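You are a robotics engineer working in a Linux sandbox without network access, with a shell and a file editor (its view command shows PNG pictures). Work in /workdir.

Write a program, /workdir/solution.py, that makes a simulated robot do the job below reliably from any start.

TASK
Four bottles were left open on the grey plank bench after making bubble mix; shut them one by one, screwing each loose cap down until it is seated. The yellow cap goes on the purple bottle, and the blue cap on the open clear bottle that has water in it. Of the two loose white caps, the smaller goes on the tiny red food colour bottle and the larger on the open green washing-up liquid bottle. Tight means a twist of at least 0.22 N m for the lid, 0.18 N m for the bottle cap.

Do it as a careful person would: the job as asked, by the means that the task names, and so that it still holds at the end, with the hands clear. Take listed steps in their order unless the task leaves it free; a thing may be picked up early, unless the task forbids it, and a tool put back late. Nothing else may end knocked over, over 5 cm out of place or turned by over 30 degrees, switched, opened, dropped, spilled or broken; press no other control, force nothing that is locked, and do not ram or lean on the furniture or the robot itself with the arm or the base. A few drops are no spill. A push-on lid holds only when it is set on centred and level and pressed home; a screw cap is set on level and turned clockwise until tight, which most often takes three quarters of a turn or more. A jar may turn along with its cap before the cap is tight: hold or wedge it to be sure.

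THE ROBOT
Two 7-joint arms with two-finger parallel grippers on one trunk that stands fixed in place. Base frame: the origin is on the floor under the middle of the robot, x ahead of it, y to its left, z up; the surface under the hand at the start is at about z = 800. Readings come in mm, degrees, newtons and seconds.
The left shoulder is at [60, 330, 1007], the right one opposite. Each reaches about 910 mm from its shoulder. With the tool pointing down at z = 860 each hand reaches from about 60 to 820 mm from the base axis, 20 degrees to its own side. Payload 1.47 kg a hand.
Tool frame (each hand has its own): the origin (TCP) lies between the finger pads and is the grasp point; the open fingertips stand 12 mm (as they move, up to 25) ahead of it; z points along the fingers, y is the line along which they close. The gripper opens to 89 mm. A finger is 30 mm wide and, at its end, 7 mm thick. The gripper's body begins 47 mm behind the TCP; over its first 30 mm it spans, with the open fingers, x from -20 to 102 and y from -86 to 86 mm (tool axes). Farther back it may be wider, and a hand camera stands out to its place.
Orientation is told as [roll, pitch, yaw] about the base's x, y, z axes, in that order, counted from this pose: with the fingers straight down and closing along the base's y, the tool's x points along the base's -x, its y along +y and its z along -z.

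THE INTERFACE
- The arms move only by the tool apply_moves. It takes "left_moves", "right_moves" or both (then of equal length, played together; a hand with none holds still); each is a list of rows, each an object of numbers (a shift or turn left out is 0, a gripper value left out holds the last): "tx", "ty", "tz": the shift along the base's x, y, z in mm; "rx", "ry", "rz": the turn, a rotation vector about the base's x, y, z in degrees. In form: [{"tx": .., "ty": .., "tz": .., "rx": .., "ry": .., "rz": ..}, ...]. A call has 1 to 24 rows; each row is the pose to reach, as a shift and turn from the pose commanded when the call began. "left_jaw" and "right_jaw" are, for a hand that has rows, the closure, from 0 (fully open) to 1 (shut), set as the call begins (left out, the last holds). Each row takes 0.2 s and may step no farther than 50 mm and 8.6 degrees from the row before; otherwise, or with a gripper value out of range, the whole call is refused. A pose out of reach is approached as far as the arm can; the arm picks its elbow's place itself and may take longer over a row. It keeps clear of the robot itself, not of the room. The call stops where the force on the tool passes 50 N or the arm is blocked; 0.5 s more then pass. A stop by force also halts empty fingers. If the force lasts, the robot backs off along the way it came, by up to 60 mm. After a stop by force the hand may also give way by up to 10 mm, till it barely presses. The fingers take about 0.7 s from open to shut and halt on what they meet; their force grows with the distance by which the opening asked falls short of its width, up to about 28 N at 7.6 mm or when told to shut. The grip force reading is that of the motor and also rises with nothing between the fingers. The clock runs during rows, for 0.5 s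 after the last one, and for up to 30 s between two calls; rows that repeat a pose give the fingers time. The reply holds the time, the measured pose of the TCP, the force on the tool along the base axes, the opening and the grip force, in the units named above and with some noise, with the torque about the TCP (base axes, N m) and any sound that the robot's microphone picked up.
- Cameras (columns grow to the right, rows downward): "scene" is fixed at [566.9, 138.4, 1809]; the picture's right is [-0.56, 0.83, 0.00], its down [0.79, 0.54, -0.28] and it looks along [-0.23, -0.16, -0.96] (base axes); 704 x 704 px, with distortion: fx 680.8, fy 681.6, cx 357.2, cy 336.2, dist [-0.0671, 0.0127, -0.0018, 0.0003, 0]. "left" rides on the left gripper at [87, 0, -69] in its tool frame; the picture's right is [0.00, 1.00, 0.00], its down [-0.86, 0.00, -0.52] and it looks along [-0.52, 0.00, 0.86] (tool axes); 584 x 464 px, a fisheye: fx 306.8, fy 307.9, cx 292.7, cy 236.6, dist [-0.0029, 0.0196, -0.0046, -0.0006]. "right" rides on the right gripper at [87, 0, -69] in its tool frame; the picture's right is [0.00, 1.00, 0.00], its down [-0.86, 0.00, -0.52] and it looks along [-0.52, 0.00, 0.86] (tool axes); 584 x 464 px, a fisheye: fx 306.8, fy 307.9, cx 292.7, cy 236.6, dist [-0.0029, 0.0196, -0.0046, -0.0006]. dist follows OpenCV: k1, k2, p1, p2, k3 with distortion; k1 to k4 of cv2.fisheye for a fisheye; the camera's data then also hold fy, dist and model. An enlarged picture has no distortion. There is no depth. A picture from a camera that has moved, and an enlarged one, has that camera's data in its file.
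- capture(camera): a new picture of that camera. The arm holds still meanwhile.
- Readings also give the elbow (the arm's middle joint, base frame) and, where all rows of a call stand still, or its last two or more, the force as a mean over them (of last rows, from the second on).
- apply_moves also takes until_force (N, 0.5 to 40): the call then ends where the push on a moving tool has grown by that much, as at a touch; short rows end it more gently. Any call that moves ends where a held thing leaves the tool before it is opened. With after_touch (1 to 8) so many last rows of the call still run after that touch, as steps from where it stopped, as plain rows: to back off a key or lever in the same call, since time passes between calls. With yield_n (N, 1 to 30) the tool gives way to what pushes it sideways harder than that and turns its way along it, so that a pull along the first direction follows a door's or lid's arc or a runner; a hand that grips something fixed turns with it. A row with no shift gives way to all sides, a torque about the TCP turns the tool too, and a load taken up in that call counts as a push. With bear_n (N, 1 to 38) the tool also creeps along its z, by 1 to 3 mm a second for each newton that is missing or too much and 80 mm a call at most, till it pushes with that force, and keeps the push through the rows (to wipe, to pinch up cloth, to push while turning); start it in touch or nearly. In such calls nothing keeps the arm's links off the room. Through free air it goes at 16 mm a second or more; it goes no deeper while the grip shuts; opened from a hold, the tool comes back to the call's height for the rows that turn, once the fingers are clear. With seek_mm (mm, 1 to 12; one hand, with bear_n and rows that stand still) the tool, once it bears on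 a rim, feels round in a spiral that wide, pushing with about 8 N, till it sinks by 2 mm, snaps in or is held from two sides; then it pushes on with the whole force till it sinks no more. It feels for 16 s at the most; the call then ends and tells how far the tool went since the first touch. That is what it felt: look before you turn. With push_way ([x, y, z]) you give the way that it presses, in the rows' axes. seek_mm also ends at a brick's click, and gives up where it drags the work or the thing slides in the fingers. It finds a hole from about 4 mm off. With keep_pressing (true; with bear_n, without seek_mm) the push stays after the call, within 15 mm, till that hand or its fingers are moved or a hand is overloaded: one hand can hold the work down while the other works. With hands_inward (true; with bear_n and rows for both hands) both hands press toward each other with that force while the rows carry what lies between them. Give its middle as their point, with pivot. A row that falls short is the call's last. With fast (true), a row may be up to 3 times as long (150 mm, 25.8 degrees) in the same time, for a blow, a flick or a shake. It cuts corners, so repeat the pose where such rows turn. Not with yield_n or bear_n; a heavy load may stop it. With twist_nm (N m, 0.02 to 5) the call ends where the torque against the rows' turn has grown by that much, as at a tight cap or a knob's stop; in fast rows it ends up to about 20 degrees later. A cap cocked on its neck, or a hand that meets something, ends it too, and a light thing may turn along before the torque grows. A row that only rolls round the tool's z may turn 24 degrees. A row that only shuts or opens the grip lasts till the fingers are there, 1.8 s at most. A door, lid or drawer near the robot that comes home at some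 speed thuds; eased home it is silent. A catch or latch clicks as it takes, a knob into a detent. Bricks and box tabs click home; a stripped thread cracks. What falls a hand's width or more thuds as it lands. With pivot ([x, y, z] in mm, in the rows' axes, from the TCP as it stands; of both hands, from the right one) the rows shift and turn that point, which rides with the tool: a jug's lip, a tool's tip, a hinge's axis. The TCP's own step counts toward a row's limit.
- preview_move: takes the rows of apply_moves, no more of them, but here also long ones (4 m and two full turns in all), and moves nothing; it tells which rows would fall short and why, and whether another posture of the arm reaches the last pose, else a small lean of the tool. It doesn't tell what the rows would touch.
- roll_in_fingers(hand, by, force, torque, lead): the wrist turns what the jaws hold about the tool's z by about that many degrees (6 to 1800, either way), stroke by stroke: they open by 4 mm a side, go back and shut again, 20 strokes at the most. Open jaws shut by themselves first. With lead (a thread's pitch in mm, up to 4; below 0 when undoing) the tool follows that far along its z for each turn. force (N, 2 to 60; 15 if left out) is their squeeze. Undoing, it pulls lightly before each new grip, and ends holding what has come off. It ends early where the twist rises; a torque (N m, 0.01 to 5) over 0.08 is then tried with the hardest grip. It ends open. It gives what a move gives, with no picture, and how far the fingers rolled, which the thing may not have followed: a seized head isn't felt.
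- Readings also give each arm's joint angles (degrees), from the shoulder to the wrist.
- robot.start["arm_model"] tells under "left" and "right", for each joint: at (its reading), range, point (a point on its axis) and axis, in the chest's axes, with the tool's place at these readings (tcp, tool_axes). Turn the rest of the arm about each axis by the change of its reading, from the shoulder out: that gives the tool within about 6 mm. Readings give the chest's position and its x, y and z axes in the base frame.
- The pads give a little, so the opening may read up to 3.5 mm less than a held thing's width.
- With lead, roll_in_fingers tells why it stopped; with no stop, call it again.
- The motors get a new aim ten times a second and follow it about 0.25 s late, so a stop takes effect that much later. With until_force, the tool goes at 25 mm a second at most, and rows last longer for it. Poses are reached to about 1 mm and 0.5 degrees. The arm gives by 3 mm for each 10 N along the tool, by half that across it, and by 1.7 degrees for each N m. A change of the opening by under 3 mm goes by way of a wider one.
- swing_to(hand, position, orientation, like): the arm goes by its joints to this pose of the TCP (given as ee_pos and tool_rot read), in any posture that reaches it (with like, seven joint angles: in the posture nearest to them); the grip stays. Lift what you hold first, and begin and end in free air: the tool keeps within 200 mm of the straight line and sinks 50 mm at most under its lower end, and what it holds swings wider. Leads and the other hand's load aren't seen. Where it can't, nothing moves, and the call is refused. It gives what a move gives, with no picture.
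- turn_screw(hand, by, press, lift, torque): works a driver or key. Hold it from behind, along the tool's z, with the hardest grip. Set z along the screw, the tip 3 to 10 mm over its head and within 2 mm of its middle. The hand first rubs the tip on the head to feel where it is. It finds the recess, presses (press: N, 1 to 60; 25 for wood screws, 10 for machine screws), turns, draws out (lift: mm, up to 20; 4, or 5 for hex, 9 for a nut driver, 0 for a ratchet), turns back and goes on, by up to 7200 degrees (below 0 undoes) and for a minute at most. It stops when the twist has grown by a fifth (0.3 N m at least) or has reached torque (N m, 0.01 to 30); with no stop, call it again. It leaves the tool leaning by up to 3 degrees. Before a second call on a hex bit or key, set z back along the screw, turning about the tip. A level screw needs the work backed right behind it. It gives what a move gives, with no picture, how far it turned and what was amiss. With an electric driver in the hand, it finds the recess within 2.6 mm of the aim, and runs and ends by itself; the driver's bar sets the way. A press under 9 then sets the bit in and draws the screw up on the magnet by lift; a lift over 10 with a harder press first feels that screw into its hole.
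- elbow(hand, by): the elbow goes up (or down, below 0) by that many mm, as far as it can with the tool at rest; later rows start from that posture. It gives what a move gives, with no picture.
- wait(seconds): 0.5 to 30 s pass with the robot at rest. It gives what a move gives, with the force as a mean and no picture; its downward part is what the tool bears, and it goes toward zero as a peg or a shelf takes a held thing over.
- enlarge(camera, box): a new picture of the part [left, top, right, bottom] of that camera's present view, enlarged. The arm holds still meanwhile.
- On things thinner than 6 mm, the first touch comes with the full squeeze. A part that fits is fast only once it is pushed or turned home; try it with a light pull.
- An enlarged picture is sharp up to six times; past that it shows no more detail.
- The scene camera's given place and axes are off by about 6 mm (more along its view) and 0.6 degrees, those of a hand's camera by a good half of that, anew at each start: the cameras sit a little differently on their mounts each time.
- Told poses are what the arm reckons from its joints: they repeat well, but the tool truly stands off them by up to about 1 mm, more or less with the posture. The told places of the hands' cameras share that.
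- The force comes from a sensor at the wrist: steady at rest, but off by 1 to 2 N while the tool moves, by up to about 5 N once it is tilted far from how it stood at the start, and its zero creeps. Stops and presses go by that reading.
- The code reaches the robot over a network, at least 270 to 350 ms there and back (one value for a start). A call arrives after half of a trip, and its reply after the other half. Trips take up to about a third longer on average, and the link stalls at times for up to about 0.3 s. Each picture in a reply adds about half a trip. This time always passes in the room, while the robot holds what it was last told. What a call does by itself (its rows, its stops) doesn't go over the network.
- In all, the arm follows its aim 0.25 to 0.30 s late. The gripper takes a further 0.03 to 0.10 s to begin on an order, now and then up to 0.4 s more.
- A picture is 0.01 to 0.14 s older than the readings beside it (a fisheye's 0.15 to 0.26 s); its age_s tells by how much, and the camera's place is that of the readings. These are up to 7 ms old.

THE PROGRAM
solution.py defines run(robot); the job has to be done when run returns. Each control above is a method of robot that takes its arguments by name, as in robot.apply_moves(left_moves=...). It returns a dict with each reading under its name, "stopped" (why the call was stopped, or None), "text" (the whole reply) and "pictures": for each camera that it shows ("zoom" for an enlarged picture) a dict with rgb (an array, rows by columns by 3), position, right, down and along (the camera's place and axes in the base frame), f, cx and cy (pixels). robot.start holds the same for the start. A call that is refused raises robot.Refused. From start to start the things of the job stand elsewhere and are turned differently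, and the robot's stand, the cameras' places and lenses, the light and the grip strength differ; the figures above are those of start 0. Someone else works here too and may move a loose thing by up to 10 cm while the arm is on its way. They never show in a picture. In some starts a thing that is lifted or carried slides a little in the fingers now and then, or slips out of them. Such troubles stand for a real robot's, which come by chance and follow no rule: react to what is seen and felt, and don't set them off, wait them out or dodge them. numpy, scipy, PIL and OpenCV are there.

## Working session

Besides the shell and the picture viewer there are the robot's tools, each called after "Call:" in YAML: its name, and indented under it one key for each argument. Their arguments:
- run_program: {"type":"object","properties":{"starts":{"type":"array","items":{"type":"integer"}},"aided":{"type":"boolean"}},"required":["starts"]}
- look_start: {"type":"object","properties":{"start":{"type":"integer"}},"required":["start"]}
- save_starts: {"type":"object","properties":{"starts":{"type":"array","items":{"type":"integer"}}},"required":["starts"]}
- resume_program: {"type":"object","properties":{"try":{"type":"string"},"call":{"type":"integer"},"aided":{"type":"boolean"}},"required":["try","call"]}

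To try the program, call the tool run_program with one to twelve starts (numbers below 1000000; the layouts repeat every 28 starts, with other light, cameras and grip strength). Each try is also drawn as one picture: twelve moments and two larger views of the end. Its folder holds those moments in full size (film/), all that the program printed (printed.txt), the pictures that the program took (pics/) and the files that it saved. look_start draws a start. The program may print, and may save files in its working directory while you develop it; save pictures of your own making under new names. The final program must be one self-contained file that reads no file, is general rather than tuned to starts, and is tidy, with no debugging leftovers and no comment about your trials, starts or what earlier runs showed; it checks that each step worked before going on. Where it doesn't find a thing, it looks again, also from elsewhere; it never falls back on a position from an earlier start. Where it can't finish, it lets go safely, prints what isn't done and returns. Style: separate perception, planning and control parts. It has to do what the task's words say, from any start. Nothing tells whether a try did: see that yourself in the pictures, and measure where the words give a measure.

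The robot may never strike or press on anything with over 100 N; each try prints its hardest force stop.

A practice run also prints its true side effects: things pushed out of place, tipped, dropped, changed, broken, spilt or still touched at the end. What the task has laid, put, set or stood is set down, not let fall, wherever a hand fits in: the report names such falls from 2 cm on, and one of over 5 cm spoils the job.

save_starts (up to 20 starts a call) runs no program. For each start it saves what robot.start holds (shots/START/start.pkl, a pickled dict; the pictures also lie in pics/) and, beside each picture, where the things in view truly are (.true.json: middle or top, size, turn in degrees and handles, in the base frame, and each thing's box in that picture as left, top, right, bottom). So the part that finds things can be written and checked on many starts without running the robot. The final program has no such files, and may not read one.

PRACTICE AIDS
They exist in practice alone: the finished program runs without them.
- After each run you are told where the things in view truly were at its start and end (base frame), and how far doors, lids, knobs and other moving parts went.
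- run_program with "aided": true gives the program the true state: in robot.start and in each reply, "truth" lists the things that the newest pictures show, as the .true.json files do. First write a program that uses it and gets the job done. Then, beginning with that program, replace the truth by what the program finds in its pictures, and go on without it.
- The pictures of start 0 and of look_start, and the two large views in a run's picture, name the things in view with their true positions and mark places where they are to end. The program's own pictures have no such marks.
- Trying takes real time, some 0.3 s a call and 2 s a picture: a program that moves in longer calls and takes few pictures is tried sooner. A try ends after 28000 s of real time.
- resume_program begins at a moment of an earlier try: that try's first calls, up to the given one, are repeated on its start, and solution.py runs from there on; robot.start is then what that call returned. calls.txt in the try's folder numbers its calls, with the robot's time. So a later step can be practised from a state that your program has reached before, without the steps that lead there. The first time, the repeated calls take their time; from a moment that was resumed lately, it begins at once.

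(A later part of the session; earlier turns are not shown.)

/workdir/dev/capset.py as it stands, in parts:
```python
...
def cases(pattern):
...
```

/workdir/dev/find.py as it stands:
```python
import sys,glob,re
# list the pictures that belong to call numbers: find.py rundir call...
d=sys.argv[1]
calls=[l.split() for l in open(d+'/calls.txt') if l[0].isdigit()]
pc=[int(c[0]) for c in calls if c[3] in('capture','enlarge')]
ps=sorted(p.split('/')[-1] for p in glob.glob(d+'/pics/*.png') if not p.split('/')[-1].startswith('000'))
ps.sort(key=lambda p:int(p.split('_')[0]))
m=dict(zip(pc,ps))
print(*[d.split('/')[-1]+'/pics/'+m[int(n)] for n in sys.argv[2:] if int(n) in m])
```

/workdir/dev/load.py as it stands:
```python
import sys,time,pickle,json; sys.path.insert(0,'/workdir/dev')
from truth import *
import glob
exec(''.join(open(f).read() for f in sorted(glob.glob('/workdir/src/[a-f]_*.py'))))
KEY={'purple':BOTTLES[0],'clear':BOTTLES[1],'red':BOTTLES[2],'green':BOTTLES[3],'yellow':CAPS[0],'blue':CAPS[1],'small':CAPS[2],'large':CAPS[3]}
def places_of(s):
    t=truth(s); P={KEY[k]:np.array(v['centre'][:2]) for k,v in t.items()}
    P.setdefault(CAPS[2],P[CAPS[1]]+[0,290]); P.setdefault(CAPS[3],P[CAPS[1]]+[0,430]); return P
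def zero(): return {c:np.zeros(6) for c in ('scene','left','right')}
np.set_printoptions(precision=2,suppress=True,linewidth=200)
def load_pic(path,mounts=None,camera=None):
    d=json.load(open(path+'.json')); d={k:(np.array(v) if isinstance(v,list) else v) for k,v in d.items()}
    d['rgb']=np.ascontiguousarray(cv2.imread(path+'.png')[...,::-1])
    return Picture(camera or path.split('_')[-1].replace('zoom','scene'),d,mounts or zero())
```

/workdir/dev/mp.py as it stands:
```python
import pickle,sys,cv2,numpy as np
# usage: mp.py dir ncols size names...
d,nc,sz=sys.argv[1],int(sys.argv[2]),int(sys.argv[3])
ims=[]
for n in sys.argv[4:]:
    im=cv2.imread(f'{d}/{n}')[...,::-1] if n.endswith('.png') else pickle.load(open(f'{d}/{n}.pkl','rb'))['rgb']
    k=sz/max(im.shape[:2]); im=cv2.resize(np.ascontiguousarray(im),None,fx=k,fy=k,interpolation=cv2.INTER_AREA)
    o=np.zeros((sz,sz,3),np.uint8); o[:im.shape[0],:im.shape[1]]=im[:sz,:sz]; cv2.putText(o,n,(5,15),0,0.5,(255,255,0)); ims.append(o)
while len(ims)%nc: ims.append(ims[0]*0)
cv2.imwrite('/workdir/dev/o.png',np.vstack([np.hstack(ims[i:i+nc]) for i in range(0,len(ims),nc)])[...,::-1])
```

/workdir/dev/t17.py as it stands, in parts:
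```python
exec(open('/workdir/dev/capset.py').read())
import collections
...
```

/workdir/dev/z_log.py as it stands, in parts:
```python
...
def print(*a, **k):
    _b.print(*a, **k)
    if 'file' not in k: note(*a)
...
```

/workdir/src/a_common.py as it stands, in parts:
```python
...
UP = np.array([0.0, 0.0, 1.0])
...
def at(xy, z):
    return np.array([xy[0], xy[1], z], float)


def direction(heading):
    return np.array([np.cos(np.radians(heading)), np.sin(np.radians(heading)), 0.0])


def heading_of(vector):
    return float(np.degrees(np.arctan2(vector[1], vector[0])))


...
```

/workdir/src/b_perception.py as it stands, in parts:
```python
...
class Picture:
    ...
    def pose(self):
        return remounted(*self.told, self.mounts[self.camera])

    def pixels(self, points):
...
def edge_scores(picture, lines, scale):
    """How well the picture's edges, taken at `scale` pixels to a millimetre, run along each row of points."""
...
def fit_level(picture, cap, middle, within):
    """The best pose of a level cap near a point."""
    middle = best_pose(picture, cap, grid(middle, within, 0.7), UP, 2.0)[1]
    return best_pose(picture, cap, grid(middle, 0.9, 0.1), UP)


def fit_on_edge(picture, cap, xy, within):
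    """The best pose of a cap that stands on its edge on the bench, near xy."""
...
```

```bash
cd /workdir && sed -n '11,200p' runs/023_start4/log.txt | cut -c1-200; for s in 8 10 14; do grep -E " (edge|up|down) <" runs/023_start$s/log.txt | awk 'NR%4==0' | cut -c1-120; grep -E "\] down " runs/023_start$s/log.txt | cut -c1-150 | head -16; done
```

```text
[26 40s] PLAN tip yellow cap right [ 439.6 -146. ] -39.12944751826069
[32 47s] sight yellow cap (([ 438.9, -140.4]), 0.95) [ 439.6 -140.9] <yel [ 440. -140.  808.] y-90.0 t0>
[36 51s] held 0.88 [ 0.2 0.8 20.6] [ 439. -140.4 828.6] 35.6 <yel [ 440. -140.  808.] y-90.0 t0>
[43 64s] tip grip 35.2 [ 449.4 -153.4 830. ] [-0.1 0.2 0. ] <yel [ 441. -146.  808.] y-120.0 t0>
[45 69s] tipped 35.2 [ 421.8 -131.9 840.2] [ 0.1 -0.3 0. ] <yel [ 439. -146.  829.] y-129.0 t90>
[46 71s] down True 35.2 [ 421.9 -131.6 828.9] [ 0. -0.5 0.7] <yel [ 439. -146.  818.] y-129.0 t90>
[47 72s] open [ 421.9 -131.6 828.9] [-0.2 -0.4 0. ] <yel [ 438. -146.  818.] y-129.0 t90>
[52 78s] sight yellow cap edge <yel [ 438. -146.  818.] y-129.0 t90>
[55 80s] sight yellow cap edge <yel [ 438. -146.  818.] y-129.0 t90>
[58 84s] sight yellow cap edge <yel [ 438. -146.  818.] y-129.0 t90>
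[61 87s] sight yellow cap edge <yel [ 438. -146.  818.] y-129.0 t90>
[65 96s] tip grip 35.6 [ 453.1 -156.9 833.6] [-0.2 -0.1 -0.3] <yel [ 438. -145.  819.] y-128.0 t89>
[67 101s] tipped 35.6 [ 427.5 -137.1 845.9] [-0.2 -0.6 0.1] <yel [ 438. -146.  827.] y-127.0 t178>
[68 103s] down True 35.6 [ 427.6 -136.1 827.7] [-0.4 -0.4 0.6] <yel [ 439. -145.  809.] y-127.0 t178>
[69 104s] open [ 427.6 -136.2 827.7] [-0.2 -0.5 0.1] <yel [ 439. -145.  809.] y-127.0 t178>
[74 110s] sight yellow cap down <yel [ 439. -145.  809.] y-127.0 t178>
[77 113s] sight yellow cap down <yel [ 439. -145.  809.] y-127.0 t178>
[80 116s] sight yellow cap down <yel [ 439. -145.  809.] y-127.0 t178>
[83 120s] sight yellow cap down <yel [ 439. -145.  809.] y-127.0 t178>
[87 130s] tip grip 35.6 [ 449. -153.9 830.1] [ 0. -0.1 0. ] <yel [ 439. -145.  808.] y-127.0 t180>
[89 134s] tipped 35.6 [ 423.4 -132.1 841.4] [-0.1 -0.9 0.2] <yel [ 440. -146.  828.] y-130.0 t90>
[90 136s] down True 35.6 [ 423.7 -132.5 830.9] [ 0.1 -0.5 0.9] <yel [ 441. -147.  818.] y-130.0 t90>
[91 137s] open [ 422.9 -131.6 831.1] [-0.1 -0.4 0.1] <yel [ 440. -147.  818.] y-130.0 t90>
[95 145s] tip grip 35.6 [ 452.6 -157.  833.5] [-0.2 0. -0.1] <yel [ 440. -147.  818.] y-130.0 t90>
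[97 149s] tipped 35.6 [ 427.8 -136.4 845.2] [ 0.1 -0.6 0.2] <yel [ 440. -147.  830.] y-128.0 t1>
[98 151s] down True 35.6 [ 427.6 -135.7 825.4] [-0.2 -0.4 0.9] <yel [ 440. -146.  810.] y-129.0 t1>
[99 152s] open [ 427.6 -135.8 825.4] [-0.3 -0.7 0.4] <yel [ 441. -146.  808.] y-129.0 t0>
[104 158s] sight yellow cap up <yel [ 441. -146.  808.] y-129.0 t0>
[107 161s] sight yellow cap up <yel [ 441. -146.  808.] y-129.0 t0>
[110 164s] sight yellow cap up <yel [ 441. -146.  808.] y-129.0 t0>
[113 168s] sight yellow cap up <yel [ 441. -146.  808.] y-129.0 t0>
[113 168s] PLAN tip blue cap right [ 439.6 -286. ] 96.61959385023545
[119 174s] sight blue cap (([ 438.7, -280.9]), 0.93) [ 439.9 -281. ] <blu [ 440. -280.  807.] y-90.0 t0>
[123 178s] held 0.8 [ 0.3 0.2 20.2] [ 438.7 -280.6 827.2] 30.0 <blu [ 440. -280.  807.] y-90.0 t0>
[130 192s] tip grip 30.0 [ 437.8 -272.7 830.6] [-0.2 -0.5 -0.3] <blu [ 439. -284.  807.] y-1.0 t0>
[132 197s] tipped 30.0 [ 442.3 -309.9 838.9] [-0.1 0. -0.5] <blu [ 440. -286.  827.] y7.0 t90>
[133 199s] down True 30.0 [ 442. -309.8 826.6] [ 0. -0.2 0.2] <blu [ 439. -286.  815.] y7.0 t90>
[134 200s] open [ 442. -309.8 826.6] [-0.1 0. -0.2] <blu [ 438. -286.  815.] y7.0 t90>
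[139 205s] sight blue cap edge <blu [ 438. -286.  815.] y7.0 t90>
[142 208s] sight blue cap edge <blu [ 438. -286.  815.] y7.0 t90>
[145 211s] sight blue cap edge <blu [ 438. -286.  815.] y7.0 t90>
[148 215s] sight blue cap edge <blu [ 438. -286.  815.] y7.0 t90>
[152 223s] tip grip 30.4 [ 437.7 -268.2 831.4] [-0.2 -0.2 -0.2] <blu [ 440. -287.  820.] y5.0 t90>
[154 228s] tipped 30.4 [ 441.7 -302.5 843.8] [-0.2 -0.2 -0.2] <blu [ 441. -291.  825.] y-12.0 t178>
[155 230s] down True 30.4 [ 441.7 -302.2 826.8] [ 0.1 -0.5 0.7] <blu [ 440. -291.  807.] y-12.0 t178>
[156 231s] open [ 441.6 -302.2 826.7] [-0.3 0.  0. ] <blu [ 440. -291.  807.] y-12.0 t180>
[161 237s] sight blue cap down <blu [ 440. -291.  807.] y-12.0 t180>
[164 240s] sight blue cap down <blu [ 440. -291.  807.] y-12.0 t180>
[167 243s] sight blue cap down <blu [ 440. -291.  807.] y-12.0 t180>
[170 246s] sight blue cap down <blu [ 440. -291.  807.] y-12.0 t180>
[174 255s] tip grip 29.6 [ 438.7 -272.4 831. ] [-0.5 -0.3 -0.3] <blu [ 440. -291.  807.] y-12.0 t180>
[176 258s] STOPPED apply_moves stopped in row 6 (right hand): the held thing left the tool; the commanded pose is now the measured one
[176 258s] Setback: the right hand was stopped: stopped in row 6 (right hand): the held thing left the tool; the commanded pose is now the measured one.
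[176 258s] state <pur [ 630. -244.  866.] y-26.0 t0> <cle [653. -75. 892.] y-94.0 t0> <red [659. 131. 836.] y142.0 t0> <gre [516. -54. 881.] y-76.0 t0> <yel [ 441. -146.  808.] y-129.0 t0> <blu [ 422.
[179 263s] PLAN tip small white cap left [439.6 29. ] 51.57602246067724
[185 270s] sight small white cap (([440.2,  9. ]), 0.91) [439.5  9.3] <whi [440.  10. 808.] y-90.0 t0>
[189 274s] held 0.76 [ 0.4 0.3 21.3] [440.5  8.8 829.3] 23.2 <whi [440.  10. 808.] y-90.0 t0>
[196 287s] tip grip 23.6 [447.7 39. 830.8] [-0.2 0.2 0.3] <whi [441.  30. 808.] y-128.0 t0>
[198 292s] tipped 23.6 [425.4 11.1 834.3] [1.9 0.6 0.4] <whi [440.  29. 823.] y-25.0 t90>
[199 294s] down True 23.6 [425.3 11. 825.5] [1.7 0.7 0.7] <whi [440.  29. 814.] y-35.0 t90>
[200 295s] open [425.3 11. 825.5] [1.4 0.7 0.4] <whi [442.  30. 812.] y141.0 t90>
[205 300s] sight small white cap edge <whi [442.  30. 812.] y141.0 t90>
[208 303s] sight small white cap edge <whi [442.  30. 812.] y141.0 t90>
[211 306s] sight small white cap edge <whi [442.  30. 812.] y141.0 t90>
[214 311s] sight small white cap edge <whi [442.  30. 812.] y141.0 t90>
[218 321s] tip grip 23.6 [451.9 44.6 830.5] [-0.6 0.2 -0.4] <whi [441.  30. 813.] y141.0 t90>
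[220 325s] tipped 23.6 [428.3 14. 841.7] [1.6 0.7 0.5] <whi [439.  28. 824.] y62.0 t180>
[221 327s] down False 23.6 [428.3 14.6 825.7] [1.2 0.7 2.9] <whi [439.  28. 808.] y62.0 t180>
[222 328s] open [428.  14.7 825.4] [0.1 1.3 3.4] <whi [439.  28. 808.] y62.0 t180>
[227 334s] sight small white cap down <whi [439.  28. 808.] y62.0 t180>
[230 336s] sight small white cap down <whi [439.  28. 808.] y62.0 t180>
[233 340s] sight small white cap down <whi [439.  28. 808.] y62.0 t180>
[236 344s] sight small white cap down <whi [439.  28. 808.] y62.0 t180>
[240 354s] tip grip 23.6 [447.6 39.6 830.4] [-0.6 0.2 0.5] <whi [439.  28. 808.] y62.0 t179>
[242 358s] tipped 23.2 [425.4 11.2 835.8] [1.6 0.9 0.5] <whi [439.  29. 822.] y-11.0 t91>
[243 360s] down True 23.2 [425.8 10.7 825.9] [1.7 0.8 1. ] <whi [439.  28. 812.] y-11.0 t91>
[244 361s] open [425.8 10.7 825.9] [1.7 0.7 0.4] <whi [441.  27. 812.] y-38.0 t90>
[248 369s] tip grip 23.6 [451.1 44.2 831. ] [-0.1 0.2 -0.1] <whi [439.  28. 813.] y-39.0 t90>
[250 373s] tipped 23.6 [427.9 14.8 841.6] [2. 1. 0.] <whi [439.  29. 822.] y-115.0 t1>
[251 375s] down True 23.6 [428.3 14.8 828.1] [1.7 0.5 0.9] <whi [440.  29. 808.] y-115.0 t1>
[252 376s] open [428.2 14.9 828.1] [1.7 0.4 0.8] <whi [440.  29. 808.] y-115.0 t0>
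[257 382s] sight small white cap up <whi [440.  29. 808.] y-115.0 t0>
[260 385s] sight small white cap up <whi [440.  29. 808.] y-115.0 t0>
[263 388s] sight small white cap up <whi [440.  29. 808.] y-115.0 t0>
[266 392s] sight small white cap up <whi [440.  29. 808.] y-115.0 t0>
[266 392s] PLAN tip large white cap left [439.6 134. ] 62.683227263350076
[271 399s] sight large white cap (([439.2, 149.5]), 0.97) [439.4 149.4] <whi [440. 150. 808.] y-90.0 t0>
[275 403s] held 0.81 [-0.  1.7 21.1] [439. 149.5 829.1] 31.6 <whi [440. 149. 808.] y-90.0 t0>
[282 417s] tip grip 31.6 [445.3 146. 830.2] [-0.3 0.1 0. ] <whi [439. 135. 808.] y-2.0 t0>
[284 422s] tipped 31.6 [429.1 114.2 838.4] [1.7 0.5 0. ] <whi [439. 134. 826.] y-27.0 t90>
[285 424s] down True 31.6 [429.1 114.4 828.4] [2. 0.9 1.1] <whi [439. 134. 816.] y-27.0 t90>
[286 425s] open [429.1 114.4 828.4] [1.6 0.8 0.2] <whi [439. 134. 816.] y-27.0 t89>
[291 430s] sight large white cap edge <whi [439. 134. 816.] y-27.0 t89>
[294 433s] sight large white cap edge <whi [439. 134. 816.] y-27.0 t89>
[297 436s] sight large white cap edge <whi [439. 134. 816.] y-27.0 t89>
[300 440s] sight large white cap edge <whi [439. 134. 816.] y-27.0 t89>
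[304 449s] tip grip 31.6 [447.5 150.3 831.8] [-0.3 0.4 -0.2] <whi [439. 134. 816.] y-27.0 t90>
[306 454s] tipped 31.6 [432.7 120. 843.4] [1.6 0.7 0.1] <whi [440. 134. 825.] y-58.0 t179>
[307 456s] down True 31.6 [432.5 120.4 826.4] [1.7 1. 0.8] <whi [439. 134. 808.] y-58.0 t179>
[308 457s] open [432.5 120.4 826.4] [1.5 0.7 0.2] <whi [439. 134. 808.] y-58.0 t180>
[313 462s] sight large white cap down <whi [439. 134. 808.] y-58.0 t180>
[316 465s] sight large white cap down <whi [439. 134. 808.] y-58.0 t180>
[319 468s] sight large white cap down <whi [439. 134. 808.] y-58.0 t180>
[322 472s] sight large white cap down <whi [439. 134. 808.] y-58.0 t180>
[326 482s] tip grip 31.6 [445.8 145.7 830.8] [-0.2 0.4 0.4] <whi [440. 134. 808.] y-58.0 t180>
[328 486s] tipped 31.2 [429.5 113.8 839.5] [2. 0.7 0.4] <whi [440. 134. 826.] y-27.0 t89>
[329 488s] down True 31.2 [429.4 113.9 829.7] [1.8 1.1 1. ] <whi [440. 134. 816.] y-27.0 t89>
[330 489s] open [429.3 113.9 829.6] [1.7 0.9 0.4] <whi [444. 132. 816.] y-28.0 t90>
[334 497s] tip grip 31.6 [448.3 150.5 831.9] [-0.6 0.4 -0.1] <whi [439. 134. 817.] y-27.0 t90>
[336 501s] tipped 31.6 [432.5 119.9 844. ] [1.7 0.8 0.3] <whi [440. 134. 825.] y10.0 t0>
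[337 503s] down True 31.6 [432.1 120.4 827. ] [1.5 0.6 1.1] <whi [439. 134. 808.] y10.0 t0>
[338 505s] open [432. 120.5 826.8] [1.5 0.6 0.3] <whi [439. 134. 808.] y10.0 t0>
[343 510s] sight large white cap up <whi [439. 134. 808.] y10.0 t0>
[346 513s] sight large white cap up <whi [439. 134. 808.] y10.0 t0>
[349 516s] sight large white cap up <whi [439. 134. 808.] y10.0 t0>
[352 520s] sight large white cap up <whi [439. 134. 808.] y10.0 t0>
[61 91s] sight yellow cap edge <yel [438. -74. 818.] y-146.0 t90>
[83 125s] sight yellow cap down <yel [440. -73. 808.] y-92.0 t180>
[113 175s] sight yellow cap up <yel [439. -72. 808.] y156.0 t0>
[147 224s] sight blue cap edge <blu [ 440. -213.  815.] y17.0 t90>
[169 256s] sight blue cap down <blu [ 441. -214.  807.] y30.0 t180>
[199 305s] sight blue cap up <blu [ 441. -213.  807.] y7.0 t0>
[234 355s] sight small white cap edge <whi [441.  65. 812.] y-34.0 t90>
[256 388s] sight small white cap down <whi [440.  66. 808.] y-54.0 t180>
[286 438s] sight small white cap up <whi [440.  66. 808.] y-16.0 t0>
[320 486s] sight large white cap edge <whi [438. 208. 816.] y-18.0 t90>
[342 520s] sight large white cap down <whi [440. 207. 809.] y-67.0 t179>
[372 568s] sight large white cap up <whi [440. 206. 808.] y12.0 t0>
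[46 73s] down True 35.2 [428. -54.8 829.8] [-0.4 3.2 -1.2] <yel [440. -73. 818.] y-146.0 t90>
[68 108s] down True 35.5 [431.9 -60.8 825.7] [-0.2 3.2 -0.8] <yel [440. -73. 808.] y-92.0 t179>
[90 141s] down True 35.5 [428.2 -54.7 831. ] [-0.6 3.3 -0.3] <yel [441. -73. 818.] y-146.0 t90>
[98 158s] down True 35.2 [431.6 -60.1 826.3] [-0.2 3.3 -0.9] <yel [440. -72. 808.] y156.0 t0>
[132 207s] down True 30.1 [ 447. -236.1 829.4] [-1.7 -4. -2.4] <blu [ 440. -213.  815.] y17.0 t90>
[154 240s] down True 30.1 [ 445.5 -229.2 825.7] [-2. -4. -2.7] <blu [ 441. -214.  808.] y30.0 t180>
[176 272s] down True 30.1 [ 447.8 -236.  829.5] [-2.3 -4. -2.3] <blu [ 441. -213.  815.] y18.0 t90>
[184 288s] down True 30.1 [ 445.4 -228.6 826.3] [-1.7 -3.8 -2.6] <blu [ 441. -213.  807.] y7.0 t0>
[219 337s] down True 23.7 [426.8 48. 825.8] [ 0.7 -0.3 0.7] <whi [439.  66. 813.] y-34.0 t90>
[241 371s] down True 23.0 [430.2 51.4 829.9] [ 0.6 -0.2 0.9] <whi [441.  66. 809.] y-54.0 t176>
[263 405s] down True 23.0 [427.5 47.7 825.8] [ 0.4 -0.4 0.7] <whi [440.  66. 813.] y-34.0 t90>
[271 420s] down True 23.7 [430.5 51.2 830. ] [ 0.7 -0.6 0.7] <whi [440.  66. 808.] y-16.0 t0>
[305 469s] down True 31.7 [433.7 186.3 828.3] [ 0.5 -0.4 0.5] <whi [440. 208. 816.] y-18.0 t90>
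[327 503s] down True 31.7 [435.7 191.4 825.5] [0.3 0.1 1.1] <whi [440. 207. 809.] y-67.0 t179>
[349 535s] down True 31.7 [433.9 185.6 828.5] [ 0.9 -0.3 1. ] <whi [440. 207. 816.] y-17.0 t90>
[357 551s] down True 31.7 [435.7 191.8 825.6] [ 0.7 -0.2 0.6] <whi [440. 206. 808.] y12.0 t1>
[61 90s] sight yellow cap edge <yel [389. -94. 818.] y35.0 t90>
[83 123s] sight yellow cap down <yel [390. -95. 808.] y75.0 t180>
[113 173s] sight yellow cap up <yel [390. -95. 808.] y-18.0 t0>
[147 221s] sight blue cap edge <blu [ 388. -235.  815.] y16.0 t90>
[169 253s] sight blue cap down <blu [ 389. -236.  807.] y25.0 t180>
[199 301s] sight blue cap up <blu [ 390. -236.  807.] y11.0 t0>
[233 350s] sight small white cap edge <whi [384.  48. 812.] y-40.0 t90>
[255 384s] sight small white cap down <whi [388.  45. 808.] y-110.0 t180>
[285 433s] sight small white cap up <whi [389.  46. 808.] y24.0 t0>
[320 482s] sight large white cap edge <whi [393. 184. 816.] y-23.0 t90>
[342 516s] sight large white cap down <whi [389. 186. 808.] y-12.0 t180>
[372 564s] sight large white cap up <whi [390. 187. 808.] y-15.0 t0>
[46 72s] down True 35.5 [ 401.6 -111.4 829.8] [-0.4 0.7 -0.5] <yel [389. -94. 818.] y35.0 t90>
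[68 106s] down True 35.1 [ 398.7 -106.6 825.9] [ 0.  0.3 -0.4] <yel [390. -95. 808.] y75.0 t180>
[90 139s] down True 34.8 [ 402. -111.7 831.9] [ 0.1 0. -0.5] <yel [390. -95. 818.] y36.0 t90>
[98 155s] down True 35.5 [ 398.2 -106.7 825.6] [-0.1 0.5 -0.5] <yel [390. -95. 808.] y-18.0 t2>
[132 204s] down True 30.0 [ 395.8 -257.2 827.9] [ 0.2 0.2 -1.2] <blu [ 389. -235.  815.] y16.0 t90>
[154 236s] down True 30.0 [ 393.2 -249.2 826.4] [ 0.1 0. -1. ] <blu [ 389. -236.  807.] y25.0 t180>
[176 268s] down True 30.0 [ 396. -256.2 831. ] [ 0.2 0.1 -1.3] <blu [ 390. -234.  815.] y15.0 t90>
[184 284s] down True 30.0 [ 393.9 -249.6 826. ] [ 0.3 0.2 -1.6] <blu [ 390. -236.  807.] y12.0 t1>
[218 332s] down True 23.7 [373.6 28.5 826. ] [ 0.2 -0.5 1.6] <whi [388.  45. 814.] y-40.0 t90>
[240 366s] down True 23.7 [377.3 31.9 831.1] [ 0.5 -0.4 1.2] <whi [388.  46. 809.] y-110.0 t176>
[262 400s] down True 23.3 [374.3 28.8 826.6] [ 0.2 -0.7 1.2] <whi [388.  46. 812.] y-41.0 t90>
[270 416s] down True 23.3 [377.7 32. 829.2] [ 0.4 -0.8 1.2] <whi [389.  46. 808.] y24.0 t1>
[305 465s] down True 31.4 [380.2 165.8 829.3] [ 0.2 -0.5 1.7] <whi [389. 186. 816.] y-23.0 t90>
[327 498s] down True 31.1 [382.3 171.4 829.1] [-0.1 -0.7 0.6] <whi [389. 186. 810.] y-12.0 t178>
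[349 531s] down True 30.7 [379.7 165. 828.5] [-0.1 -0.9 1.5] <whi [388. 185. 816.] y-23.0 t90>
[357 547s] down True 31.1 [383.3 171.9 828. ] [-0.2 -1.  1.2] <whi [390. 186. 808.] y-15.0 t1>
[61 89s] sight yellow cap edge <yel [389. -53. 818.] y-140.0 t90>
[83 122s] sight yellow cap down <yel [390. -53. 808.] y-97.0 t180>
[113 170s] sight yellow cap up <yel [390. -54. 808.] y160.0 t0>
[148 217s] sight blue cap edge <blu [ 390. -195.  815.] y22.0 t90>
[170 249s] sight blue cap down <blu [ 391. -193.  807.] y56.0 t180>
[200 297s] sight blue cap up <blu [ 391. -194.  807.] y-13.0 t0>
[235 347s] sight small white cap edge <whi [384. 124. 812.] y-32.0 t90>
[257 381s] sight small white cap down <whi [389. 121. 808.] y-92.0 t180>
[287 430s] sight small white cap up <whi [390. 122. 808.] y49.0 t0>
[321 477s] sight large white cap edge <whi [391. 261. 816.] y168.0 t90>
[343 510s] sight large white cap down <whi [391. 262. 808.] y151.0 t180>
[373 557s] sight large white cap up <whi [390. 261. 808.] y-157.0 t0>
[46 72s] down True 35.1 [375.6 -37.4 828.3] [0.4 0.3 0.7] <yel [389. -52. 818.] y-140.0 t90>
[68 105s] down True 35.1 [380.4 -42.8 827.7] [0. 0.5 0.8] <yel [390. -53. 808.] y-97.0 t180>
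[90 138s] down True 34.8 [376.1 -37.7 831.4] [-0.2 0.5 0.5] <yel [388. -52. 818.] y-139.0 t91>
[98 153s] down True 35.1 [380. -42.6 829. ] [-0.1 0.6 -0.1] <yel [390. -54. 809.] y160.0 t0>
[133 201s] down True 30.0 [ 399. -216.6 827.2] [0.1 0.8 0.8] <blu [ 391. -195.  815.] y22.0 t90>
[155 233s] down True 29.6 [ 396.4 -209.  826.6] [0.3 0.4 1.2] <blu [ 391. -194.  807.] y56.0 t180>
[177 266s] down True 29.6 [ 399.2 -216.3 829.2] [0.1 0.7 0.5] <blu [ 391. -194.  815.] y22.0 t90>
[185 281s] down True 30.0 [ 396. -209.  826.2] [0.2 0.8 1.1] <blu [ 391. -195.  807.] y-13.0 t0>
[220 329s] down True 23.7 [377.7 101.2 826. ] [0.1 0.2 1.3] <whi [389. 120. 812.] y-32.0 t90>
[242 363s] down True 23.7 [379.9 105. 830.7] [0.3 0.2 0.3] <whi [389. 121. 809.] y-91.0 t174>
[264 396s] down True 23.3 [377.5 100.8 825.4] [0.5 0. 0.7] <whi [390. 120. 813.] y-33.0 t90>
[272 412s] down True 23.3 [379.9 105.6 830.4] [0.3 0.4 1.2] <whi [390. 121. 808.] y49.0 t2>
[306 461s] down True 31.1 [394.8 282.9 829.8] [0. 0.2 0.7] <whi [390. 261. 816.] y168.0 t90>
[328 493s] down True 31.1 [394.2 276.5 826. ] [0. 0.3 0.5] <whi [391. 262. 808.] y151.0 t179>
[350 526s] down True 31.1 [394.8 282.2 830.3] [-0.3 0.3 0.9] <whi [390. 260. 816.] y168.0 t90>
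[358 542s] down True 31.1 [393.9 275.7 825.4] [ 0.1 -0.2 0.4] <whi [390. 260. 809.] y-157.0 t1>
```

```bash
cd /workdir && python dev/mp.py runs 6 210 $(python dev/find.py runs/023_start8 52 58 61 74 80 83  138 144 147 160 166 169 225 231 234 247 253 256 311 317 320 333 339 342 104 110 113 190 196 199 277 283 286 363 369 372)
```

```text
(no output)
```

View /workdir/dev/o.png

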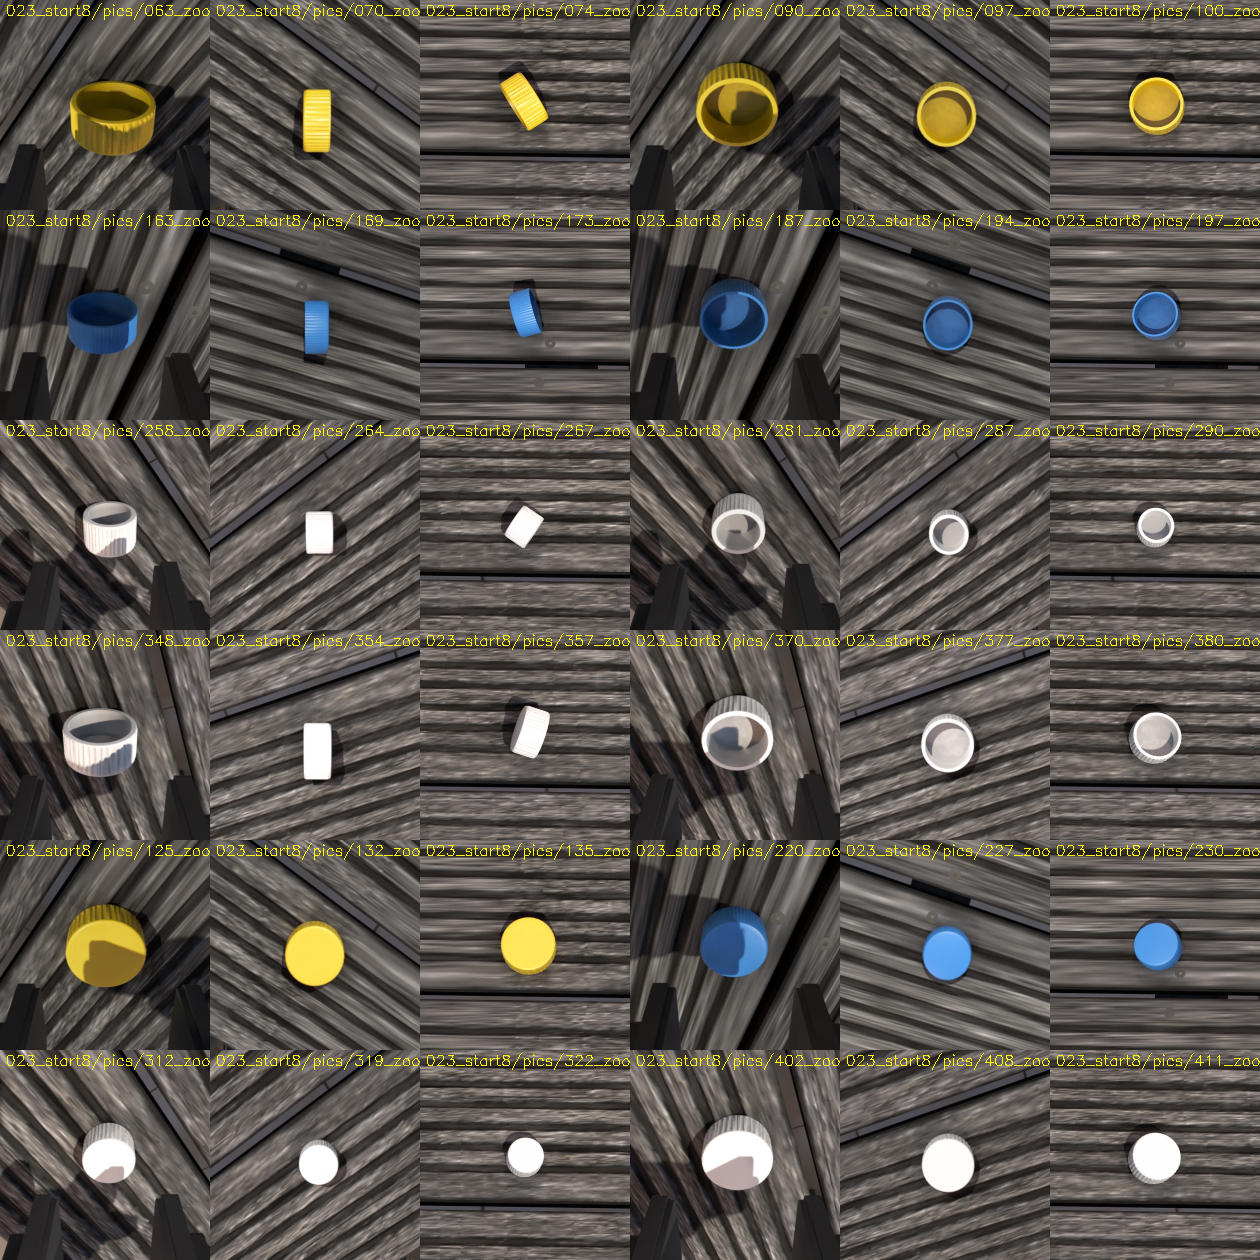

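```bash
cd /workdir && cat > dev/t19.py <<'EOF'
exec(open('/workdir/dev/capset.py').read())
import collections
R=collections.defaultdict(list); rng=np.random.default_rng(0)
def hollow(pic,cap,m):
    away=heading_of(m-pic.pose[0]); out=[]
    for z,half,rs in ((cap.height/2,180,(1.6,2.0,2.4)),(cap.height/2,90,(1.6,2.0,2.4))):
        arc=np.array([direction(away+a) for a in np.linspace(-half,half,30)])
        out.append(edge_scores(pic,np.array([m+z*UP+(cap.radius-w)*arc for w in rs]),4.0))
    arc=np.array([direction(away+a) for a in np.linspace(-60,60,30)])
    out.append(edge_scores(pic,np.array([m+(h-cap.height/2)*UP+(cap.radius-2)*arc for h in (1,2,3,4)]),2.0))
    return np.concatenate(out)
for pat in ('023_*','022_*'):
  for c in cases(pat):
    if c['kind']!='bench': continue
    t=c['true']; xy=t[:2]+rng.uniform(-3,3,2); tilt=float(c['tilt']); state='up' if tilt<30 else 'down' if tilt>150 else 'edge'
    t0=time.time(); s,m,_=fit_level(c['pic'],c['cap'],at(xy,800+c['cap'].height/2),7); s2,m2,ax=fit_on_edge(c['pic'],c['cap'],xy,7)
    d=np.linalg.norm(c['pic'].pose[0]-t); view='scene' if d>800 else 'high' if d>250 else 'low'
    R[state,view].append((s,s2,np.linalg.norm((m2 if state=='edge' else m)-t),time.time()-t0,*hollow(c['pic'],c['cap'],m)))
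for k,v in sorted(R.items()): v=np.array(v); print(k,len(v)); print('   min',v.min(0)); print('   med',np.median(v,0)); print('   max',v.max(0),'gap',np.abs(v[:,0]-v[:,1]).min())
EOF
OMP_NUM_THREADS=1 python dev/t19.py
```

```text
('down', 'high') 16
   min [0.92 0.3  0.25 0.07 0.14 0.23 0.14 0.06 0.21 0.17 0.27 0.29 0.25 0.19]
   med [0.96 0.37 0.95 0.07 0.53 0.92 0.93 0.35 0.88 0.93 0.55 0.58 0.61 0.54]
   max [0.98 0.46 3.7  0.08 0.81 0.99 0.98 0.79 0.99 0.99 0.98 0.98 0.97 0.95] gap 0.5195451387583478
('down', 'low') 32
   min [ 0.86  0.36  0.44  0.07  0.35  0.19  0.16  0.14  0.23  0.15  0.03  0.17 -0.01 -0.16]
   med [0.95 0.46 1.16 0.07 0.63 0.9  0.86 0.55 0.85 0.96 0.4  0.51 0.36 0.17]
   max [0.98 0.55 4.01 0.08 0.91 0.98 0.97 0.95 0.99 0.99 0.89 0.85 0.83 0.82] gap 0.33205200217293984
('down', 'scene') 16
   min [0.91 0.33 0.16 0.07 0.34 0.31 0.14 0.14 0.31 0.17 0.32 0.32 0.29 0.24]
   med [0.97 0.4  1.59 0.07 0.6  0.92 0.9  0.43 0.88 0.93 0.63 0.61 0.61 0.69]
   max [0.98 0.47 3.49 0.08 0.87 0.99 0.98 0.86 0.99 0.98 0.98 0.98 0.97 0.96] gap 0.45641331501202237
('edge', 'high') 16
   min [ 0.2   0.89  0.16  0.07  0.01 -0.05 -0.11 -0.14 -0.14 -0.18 -0.26 -0.28 -0.29 -0.28]
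   med [ 0.3   0.93  1.09  0.07  0.06  0.02  0.03  0.02 -0.01 -0.03 -0.05 -0.07 -0.07 -0.02]
   max [0.42 0.96 2.35 0.08 0.18 0.16 0.21 0.27 0.16 0.18 0.33 0.34 0.31 0.25] gap 0.5250595974323127
('edge', 'low') 32
   min [ 0.18  0.77  0.14  0.07 -0.02 -0.15 -0.17 -0.14 -0.19 -0.21 -0.3  -0.31 -0.32 -0.32]
   med [ 0.37  0.9   0.97  0.07  0.13  0.09  0.05  0.14  0.06  0.04 -0.04 -0.03 -0.03 -0.06]
   max [0.61 0.95 3.13 0.08 0.34 0.45 0.45 0.64 0.58 0.54 0.26 0.24 0.28 0.31] gap 0.279447994811152
('edge', 'scene') 16
   min [ 0.21  0.9   0.29  0.07  0.   -0.03 -0.06 -0.14 -0.17 -0.19 -0.43 -0.42 -0.4  -0.39]
   med [ 0.3   0.93  1.31  0.07  0.09  0.06  0.07  0.02 -0.01 -0.01 -0.11 -0.11 -0.09 -0.06]
   max [0.46 0.95 2.86 0.08 0.23 0.22 0.26 0.34 0.26 0.24 0.32 0.34 0.35 0.36] gap 0.4677452351960982
('up', 'high') 15
   min [ 0.94  0.26  0.11  0.07 -0.   -0.   -0.   -0.   -0.   -0.   -0.   -0.   -0.   -0.  ]
   med [0.97 0.33 1.05 0.07 0.01 0.   0.   0.01 0.   0.   0.   0.   0.   0.  ]
   max [0.98 0.43 2.49 0.08 0.26 0.11 0.05 0.25 0.07 0.03 0.01 0.01 0.01 0.01] gap 0.5410620362969711
('up', 'low') 64
   min [ 0.82  0.32  0.18  0.07 -0.01 -0.04 -0.05 -0.08 -0.09 -0.09 -0.21 -0.21 -0.21 -0.21]
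   med [ 0.93  0.44  0.9   0.07  0.2   0.06  0.01  0.23  0.03  0.01 -0.   -0.   -0.   -0.  ]
   max [0.98 0.57 2.9  0.08 0.57 0.37 0.32 0.72 0.32 0.33 0.42 0.34 0.37 0.36] gap 0.29675440889047033
('up', 'scene') 15
   min [ 0.94  0.28  0.39  0.07  0.   -0.   -0.01  0.   -0.   -0.01 -0.01 -0.01 -0.01 -0.01]
   med [0.96 0.33 1.41 0.07 0.03 0.01 0.   0.03 0.01 0.   0.   0.   0.   0.  ]
   max [0.97 0.43 2.79 0.08 0.26 0.1  0.07 0.3  0.1  0.05 0.12 0.12 0.13 0.14] gap 0.547375117885259
```

```bash
cd /workdir && sed -e 's/^    R\[state,view\].append(\(.*\))$/    R[state,view].append(\1); h=R[state,view][-1][4:]\n    if state=="down" and max(h[:3])<.7 or state=="up" and h[2]>.15: print(state,view,c["cap"].name,c["path"][14:]+".png",np.array(h))/' dev/t19.py | grep -v '^for k,v' > dev/t20.py; OMP_NUM_THREADS=1 python dev/t20.py | tee /tmp/t20.txt;  python dev/mp.py runs 5 250 $(grep -o '02[0-9]_start\S*png' /tmp/t20.txt | head -25)
```

```text
down low blue cap 023_start10/pics/187_zoom.png [0.57 0.47 0.3  0.9  0.81 0.57 0.57 0.52 0.29 0.06]
down high blue cap 023_start10/pics/194_zoom.png [0.69 0.23 0.14 0.65 0.21 0.17 0.27 0.37 0.48 0.59]
down low blue cap 023_start14/pics/188_zoom.png [0.51 0.26 0.16 0.53 0.34 0.29 0.41 0.37 0.32 0.3 ]
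down low blue cap 023_start14/pics/191_zoom.png [0.5  0.4  0.25 0.67 0.5  0.29 0.55 0.71 0.83 0.82]
down high blue cap 023_start14/pics/195_zoom.png [0.52 0.61 0.68 0.79 0.85 0.71 0.83 0.82 0.76 0.62]
down scene blue cap 023_start14/pics/198_zoom.png [0.64 0.41 0.26 0.52 0.31 0.17 0.32 0.43 0.57 0.7 ]
up low large white cap 023_start14/pics/328_zoom.png [ 0.23  0.18  0.18  0.36  0.32  0.33 -0.   -0.   -0.   -0.  ]
up low yellow cap 023_start4/pics/038_zoom.png [ 0.53  0.37  0.32  0.43  0.31  0.24 -0.02 -0.02 -0.03 -0.03]
down low blue cap 023_start4/pics/188_zoom.png [0.62 0.19 0.18 0.71 0.24 0.21 0.62 0.65 0.62 0.43]
down low blue cap 023_start4/pics/191_zoom.png [0.63 0.44 0.2  0.32 0.23 0.15 0.35 0.49 0.68 0.75]
down high blue cap 023_start4/pics/195_zoom.png [0.58 0.32 0.32 0.29 0.21 0.25 0.28 0.42 0.62 0.79]
down scene blue cap 023_start4/pics/198_zoom.png [0.64 0.49 0.35 0.8  0.72 0.54 0.7  0.75 0.79 0.82]
up low small white cap 023_start4/pics/214_zoom.png [ 0.46  0.23  0.17  0.29  0.12  0.08 -0.02 -0.   -0.   -0.01]
down low blue cap 023_start8/pics/190_zoom.png [0.58 0.53 0.44 0.87 0.89 0.7  0.83 0.85 0.7  0.3 ]
down scene blue cap 023_start8/pics/197_zoom.png [0.61 0.42 0.25 0.86 0.65 0.35 0.71 0.79 0.81 0.79]
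up low blue cap 022_start24/pics/266_zoom.png [ 0.41  0.3   0.17  0.6   0.32  0.13 -0.2  -0.2  -0.21 -0.21]
```

View /workdir/dev/o.png

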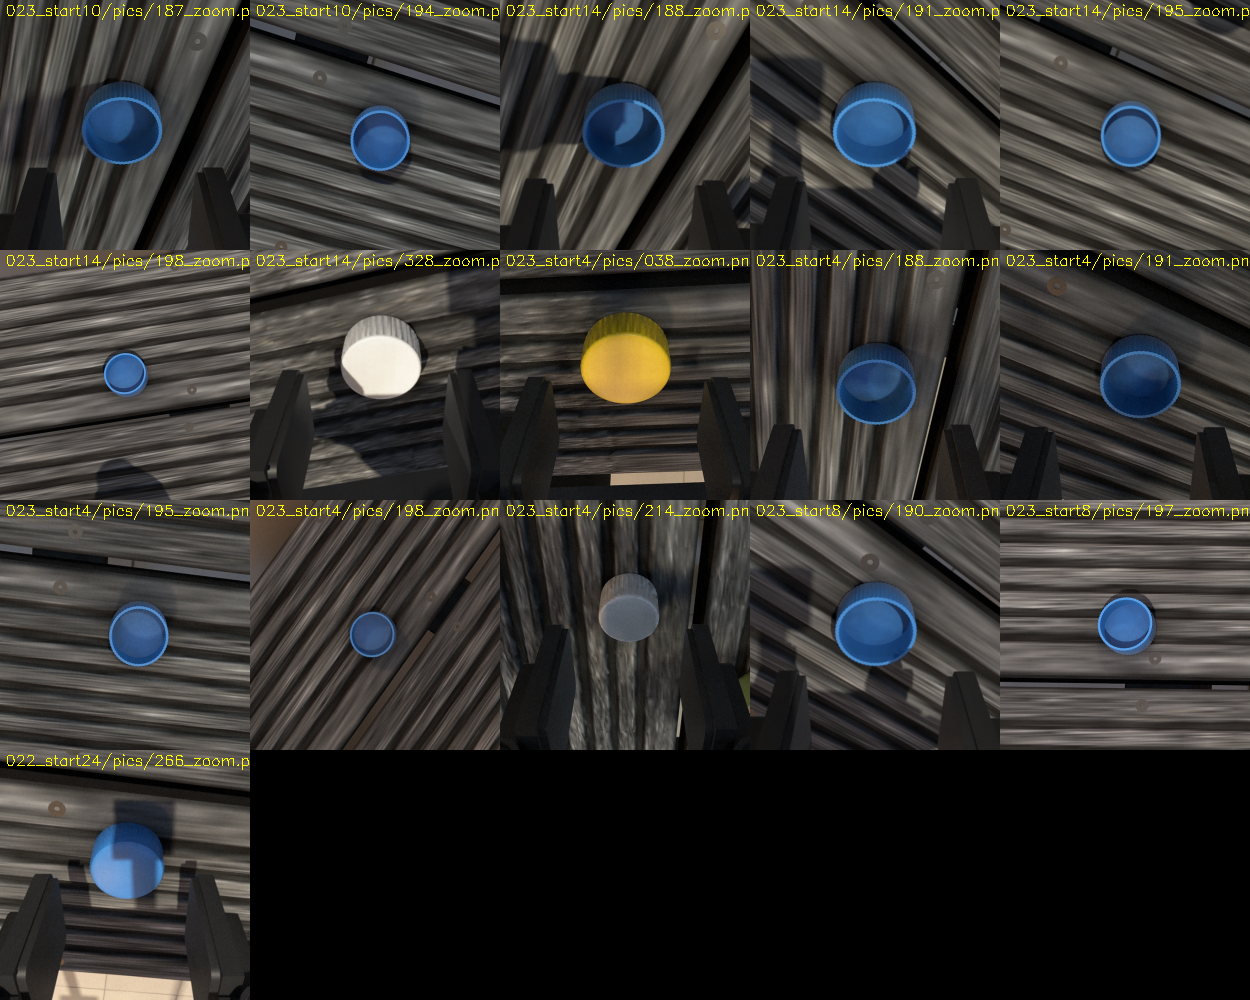

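```bash
cd /workdir && cat > dev/t20.py <<'EOF'
exec(open('/workdir/dev/capset.py').read())
import collections
R=collections.defaultdict(list); rng=np.random.default_rng(0)
def hollow(pic,cap,m):
    away=heading_of(m-pic.pose[0]); out=[]
    for half in (70,180):
        arc=np.array([direction(away+a) for a in np.linspace(-half,half,30)])
        pts=m+cap.height/2*UP+(cap.radius-np.array([.4,.7,1.0,1.3,2.8,3.2,3.6]))[:,None,None]*arc
        px=pic.pixels(pts); g=np.log(map_coordinates(cv2.GaussianBlur(pic.data['rgb'].mean(2),(0,0),.7),[px[...,1],px[...,0]],order=1)+20)
        out.append(np.median(g[:4].max(0)-g[4:].mean(0)))
    arc=np.array([direction(away+a) for a in np.linspace(-60,60,30)])
    out.append(edge_scores(pic,np.array([m+(h-cap.height/2)*UP+(cap.radius-2)*arc for h in (1,2,3,4,5)]),2.0).max())
    return out
for pat in ('023_*','022_*','021_*'):
  for c in cases(pat):
    if c['kind']!='bench': continue
    t=c['true']; xy=t[:2]+rng.uniform(-3,3,2); tilt=float(c['tilt']); state='up' if tilt<30 else 'down' if tilt>150 else 'edge'
    if state=='edge': continue
    s,m,_=fit_level(c['pic'],c['cap'],at(xy,800+c['cap'].height/2),7)
    d=np.linalg.norm(c['pic'].pose[0]-t); view='scene' if d>800 else 'high' if d>250 else 'low'
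    R[state,view].append(hollow(c['pic'],c['cap'],m))
for k,v in sorted(R.items()): v=np.array(v); print(k,len(v),v.min(0),np.median(v,0),v.max(0))
EOF
OMP_NUM_THREADS=1 python dev/t20.py
```

```text
('down', 'high') 16 [0.17 0.26 0.3 ] [0.4  0.46 0.71] [0.58 0.6  0.98]
('down', 'low') 32 [0.22 0.24 0.17] [0.5  0.49 0.55] [0.91 0.62 0.89]
('down', 'scene') 16 [0.24 0.31 0.34] [0.37 0.45 0.71] [0.52 0.59 0.98]
('up', 'high') 15 [-0.03 -0.01 -0.  ] [-0.  0.  0.] [0.   0.01 0.01]
('up', 'low') 86 [-0.11 -0.06 -0.2 ] [0. 0. 0.] [0.16 0.15 0.49]
('up', 'scene') 15 [-0.03 -0.01 -0.  ] [-0.01 -0.    0.  ] [0.   0.01 0.15]
```

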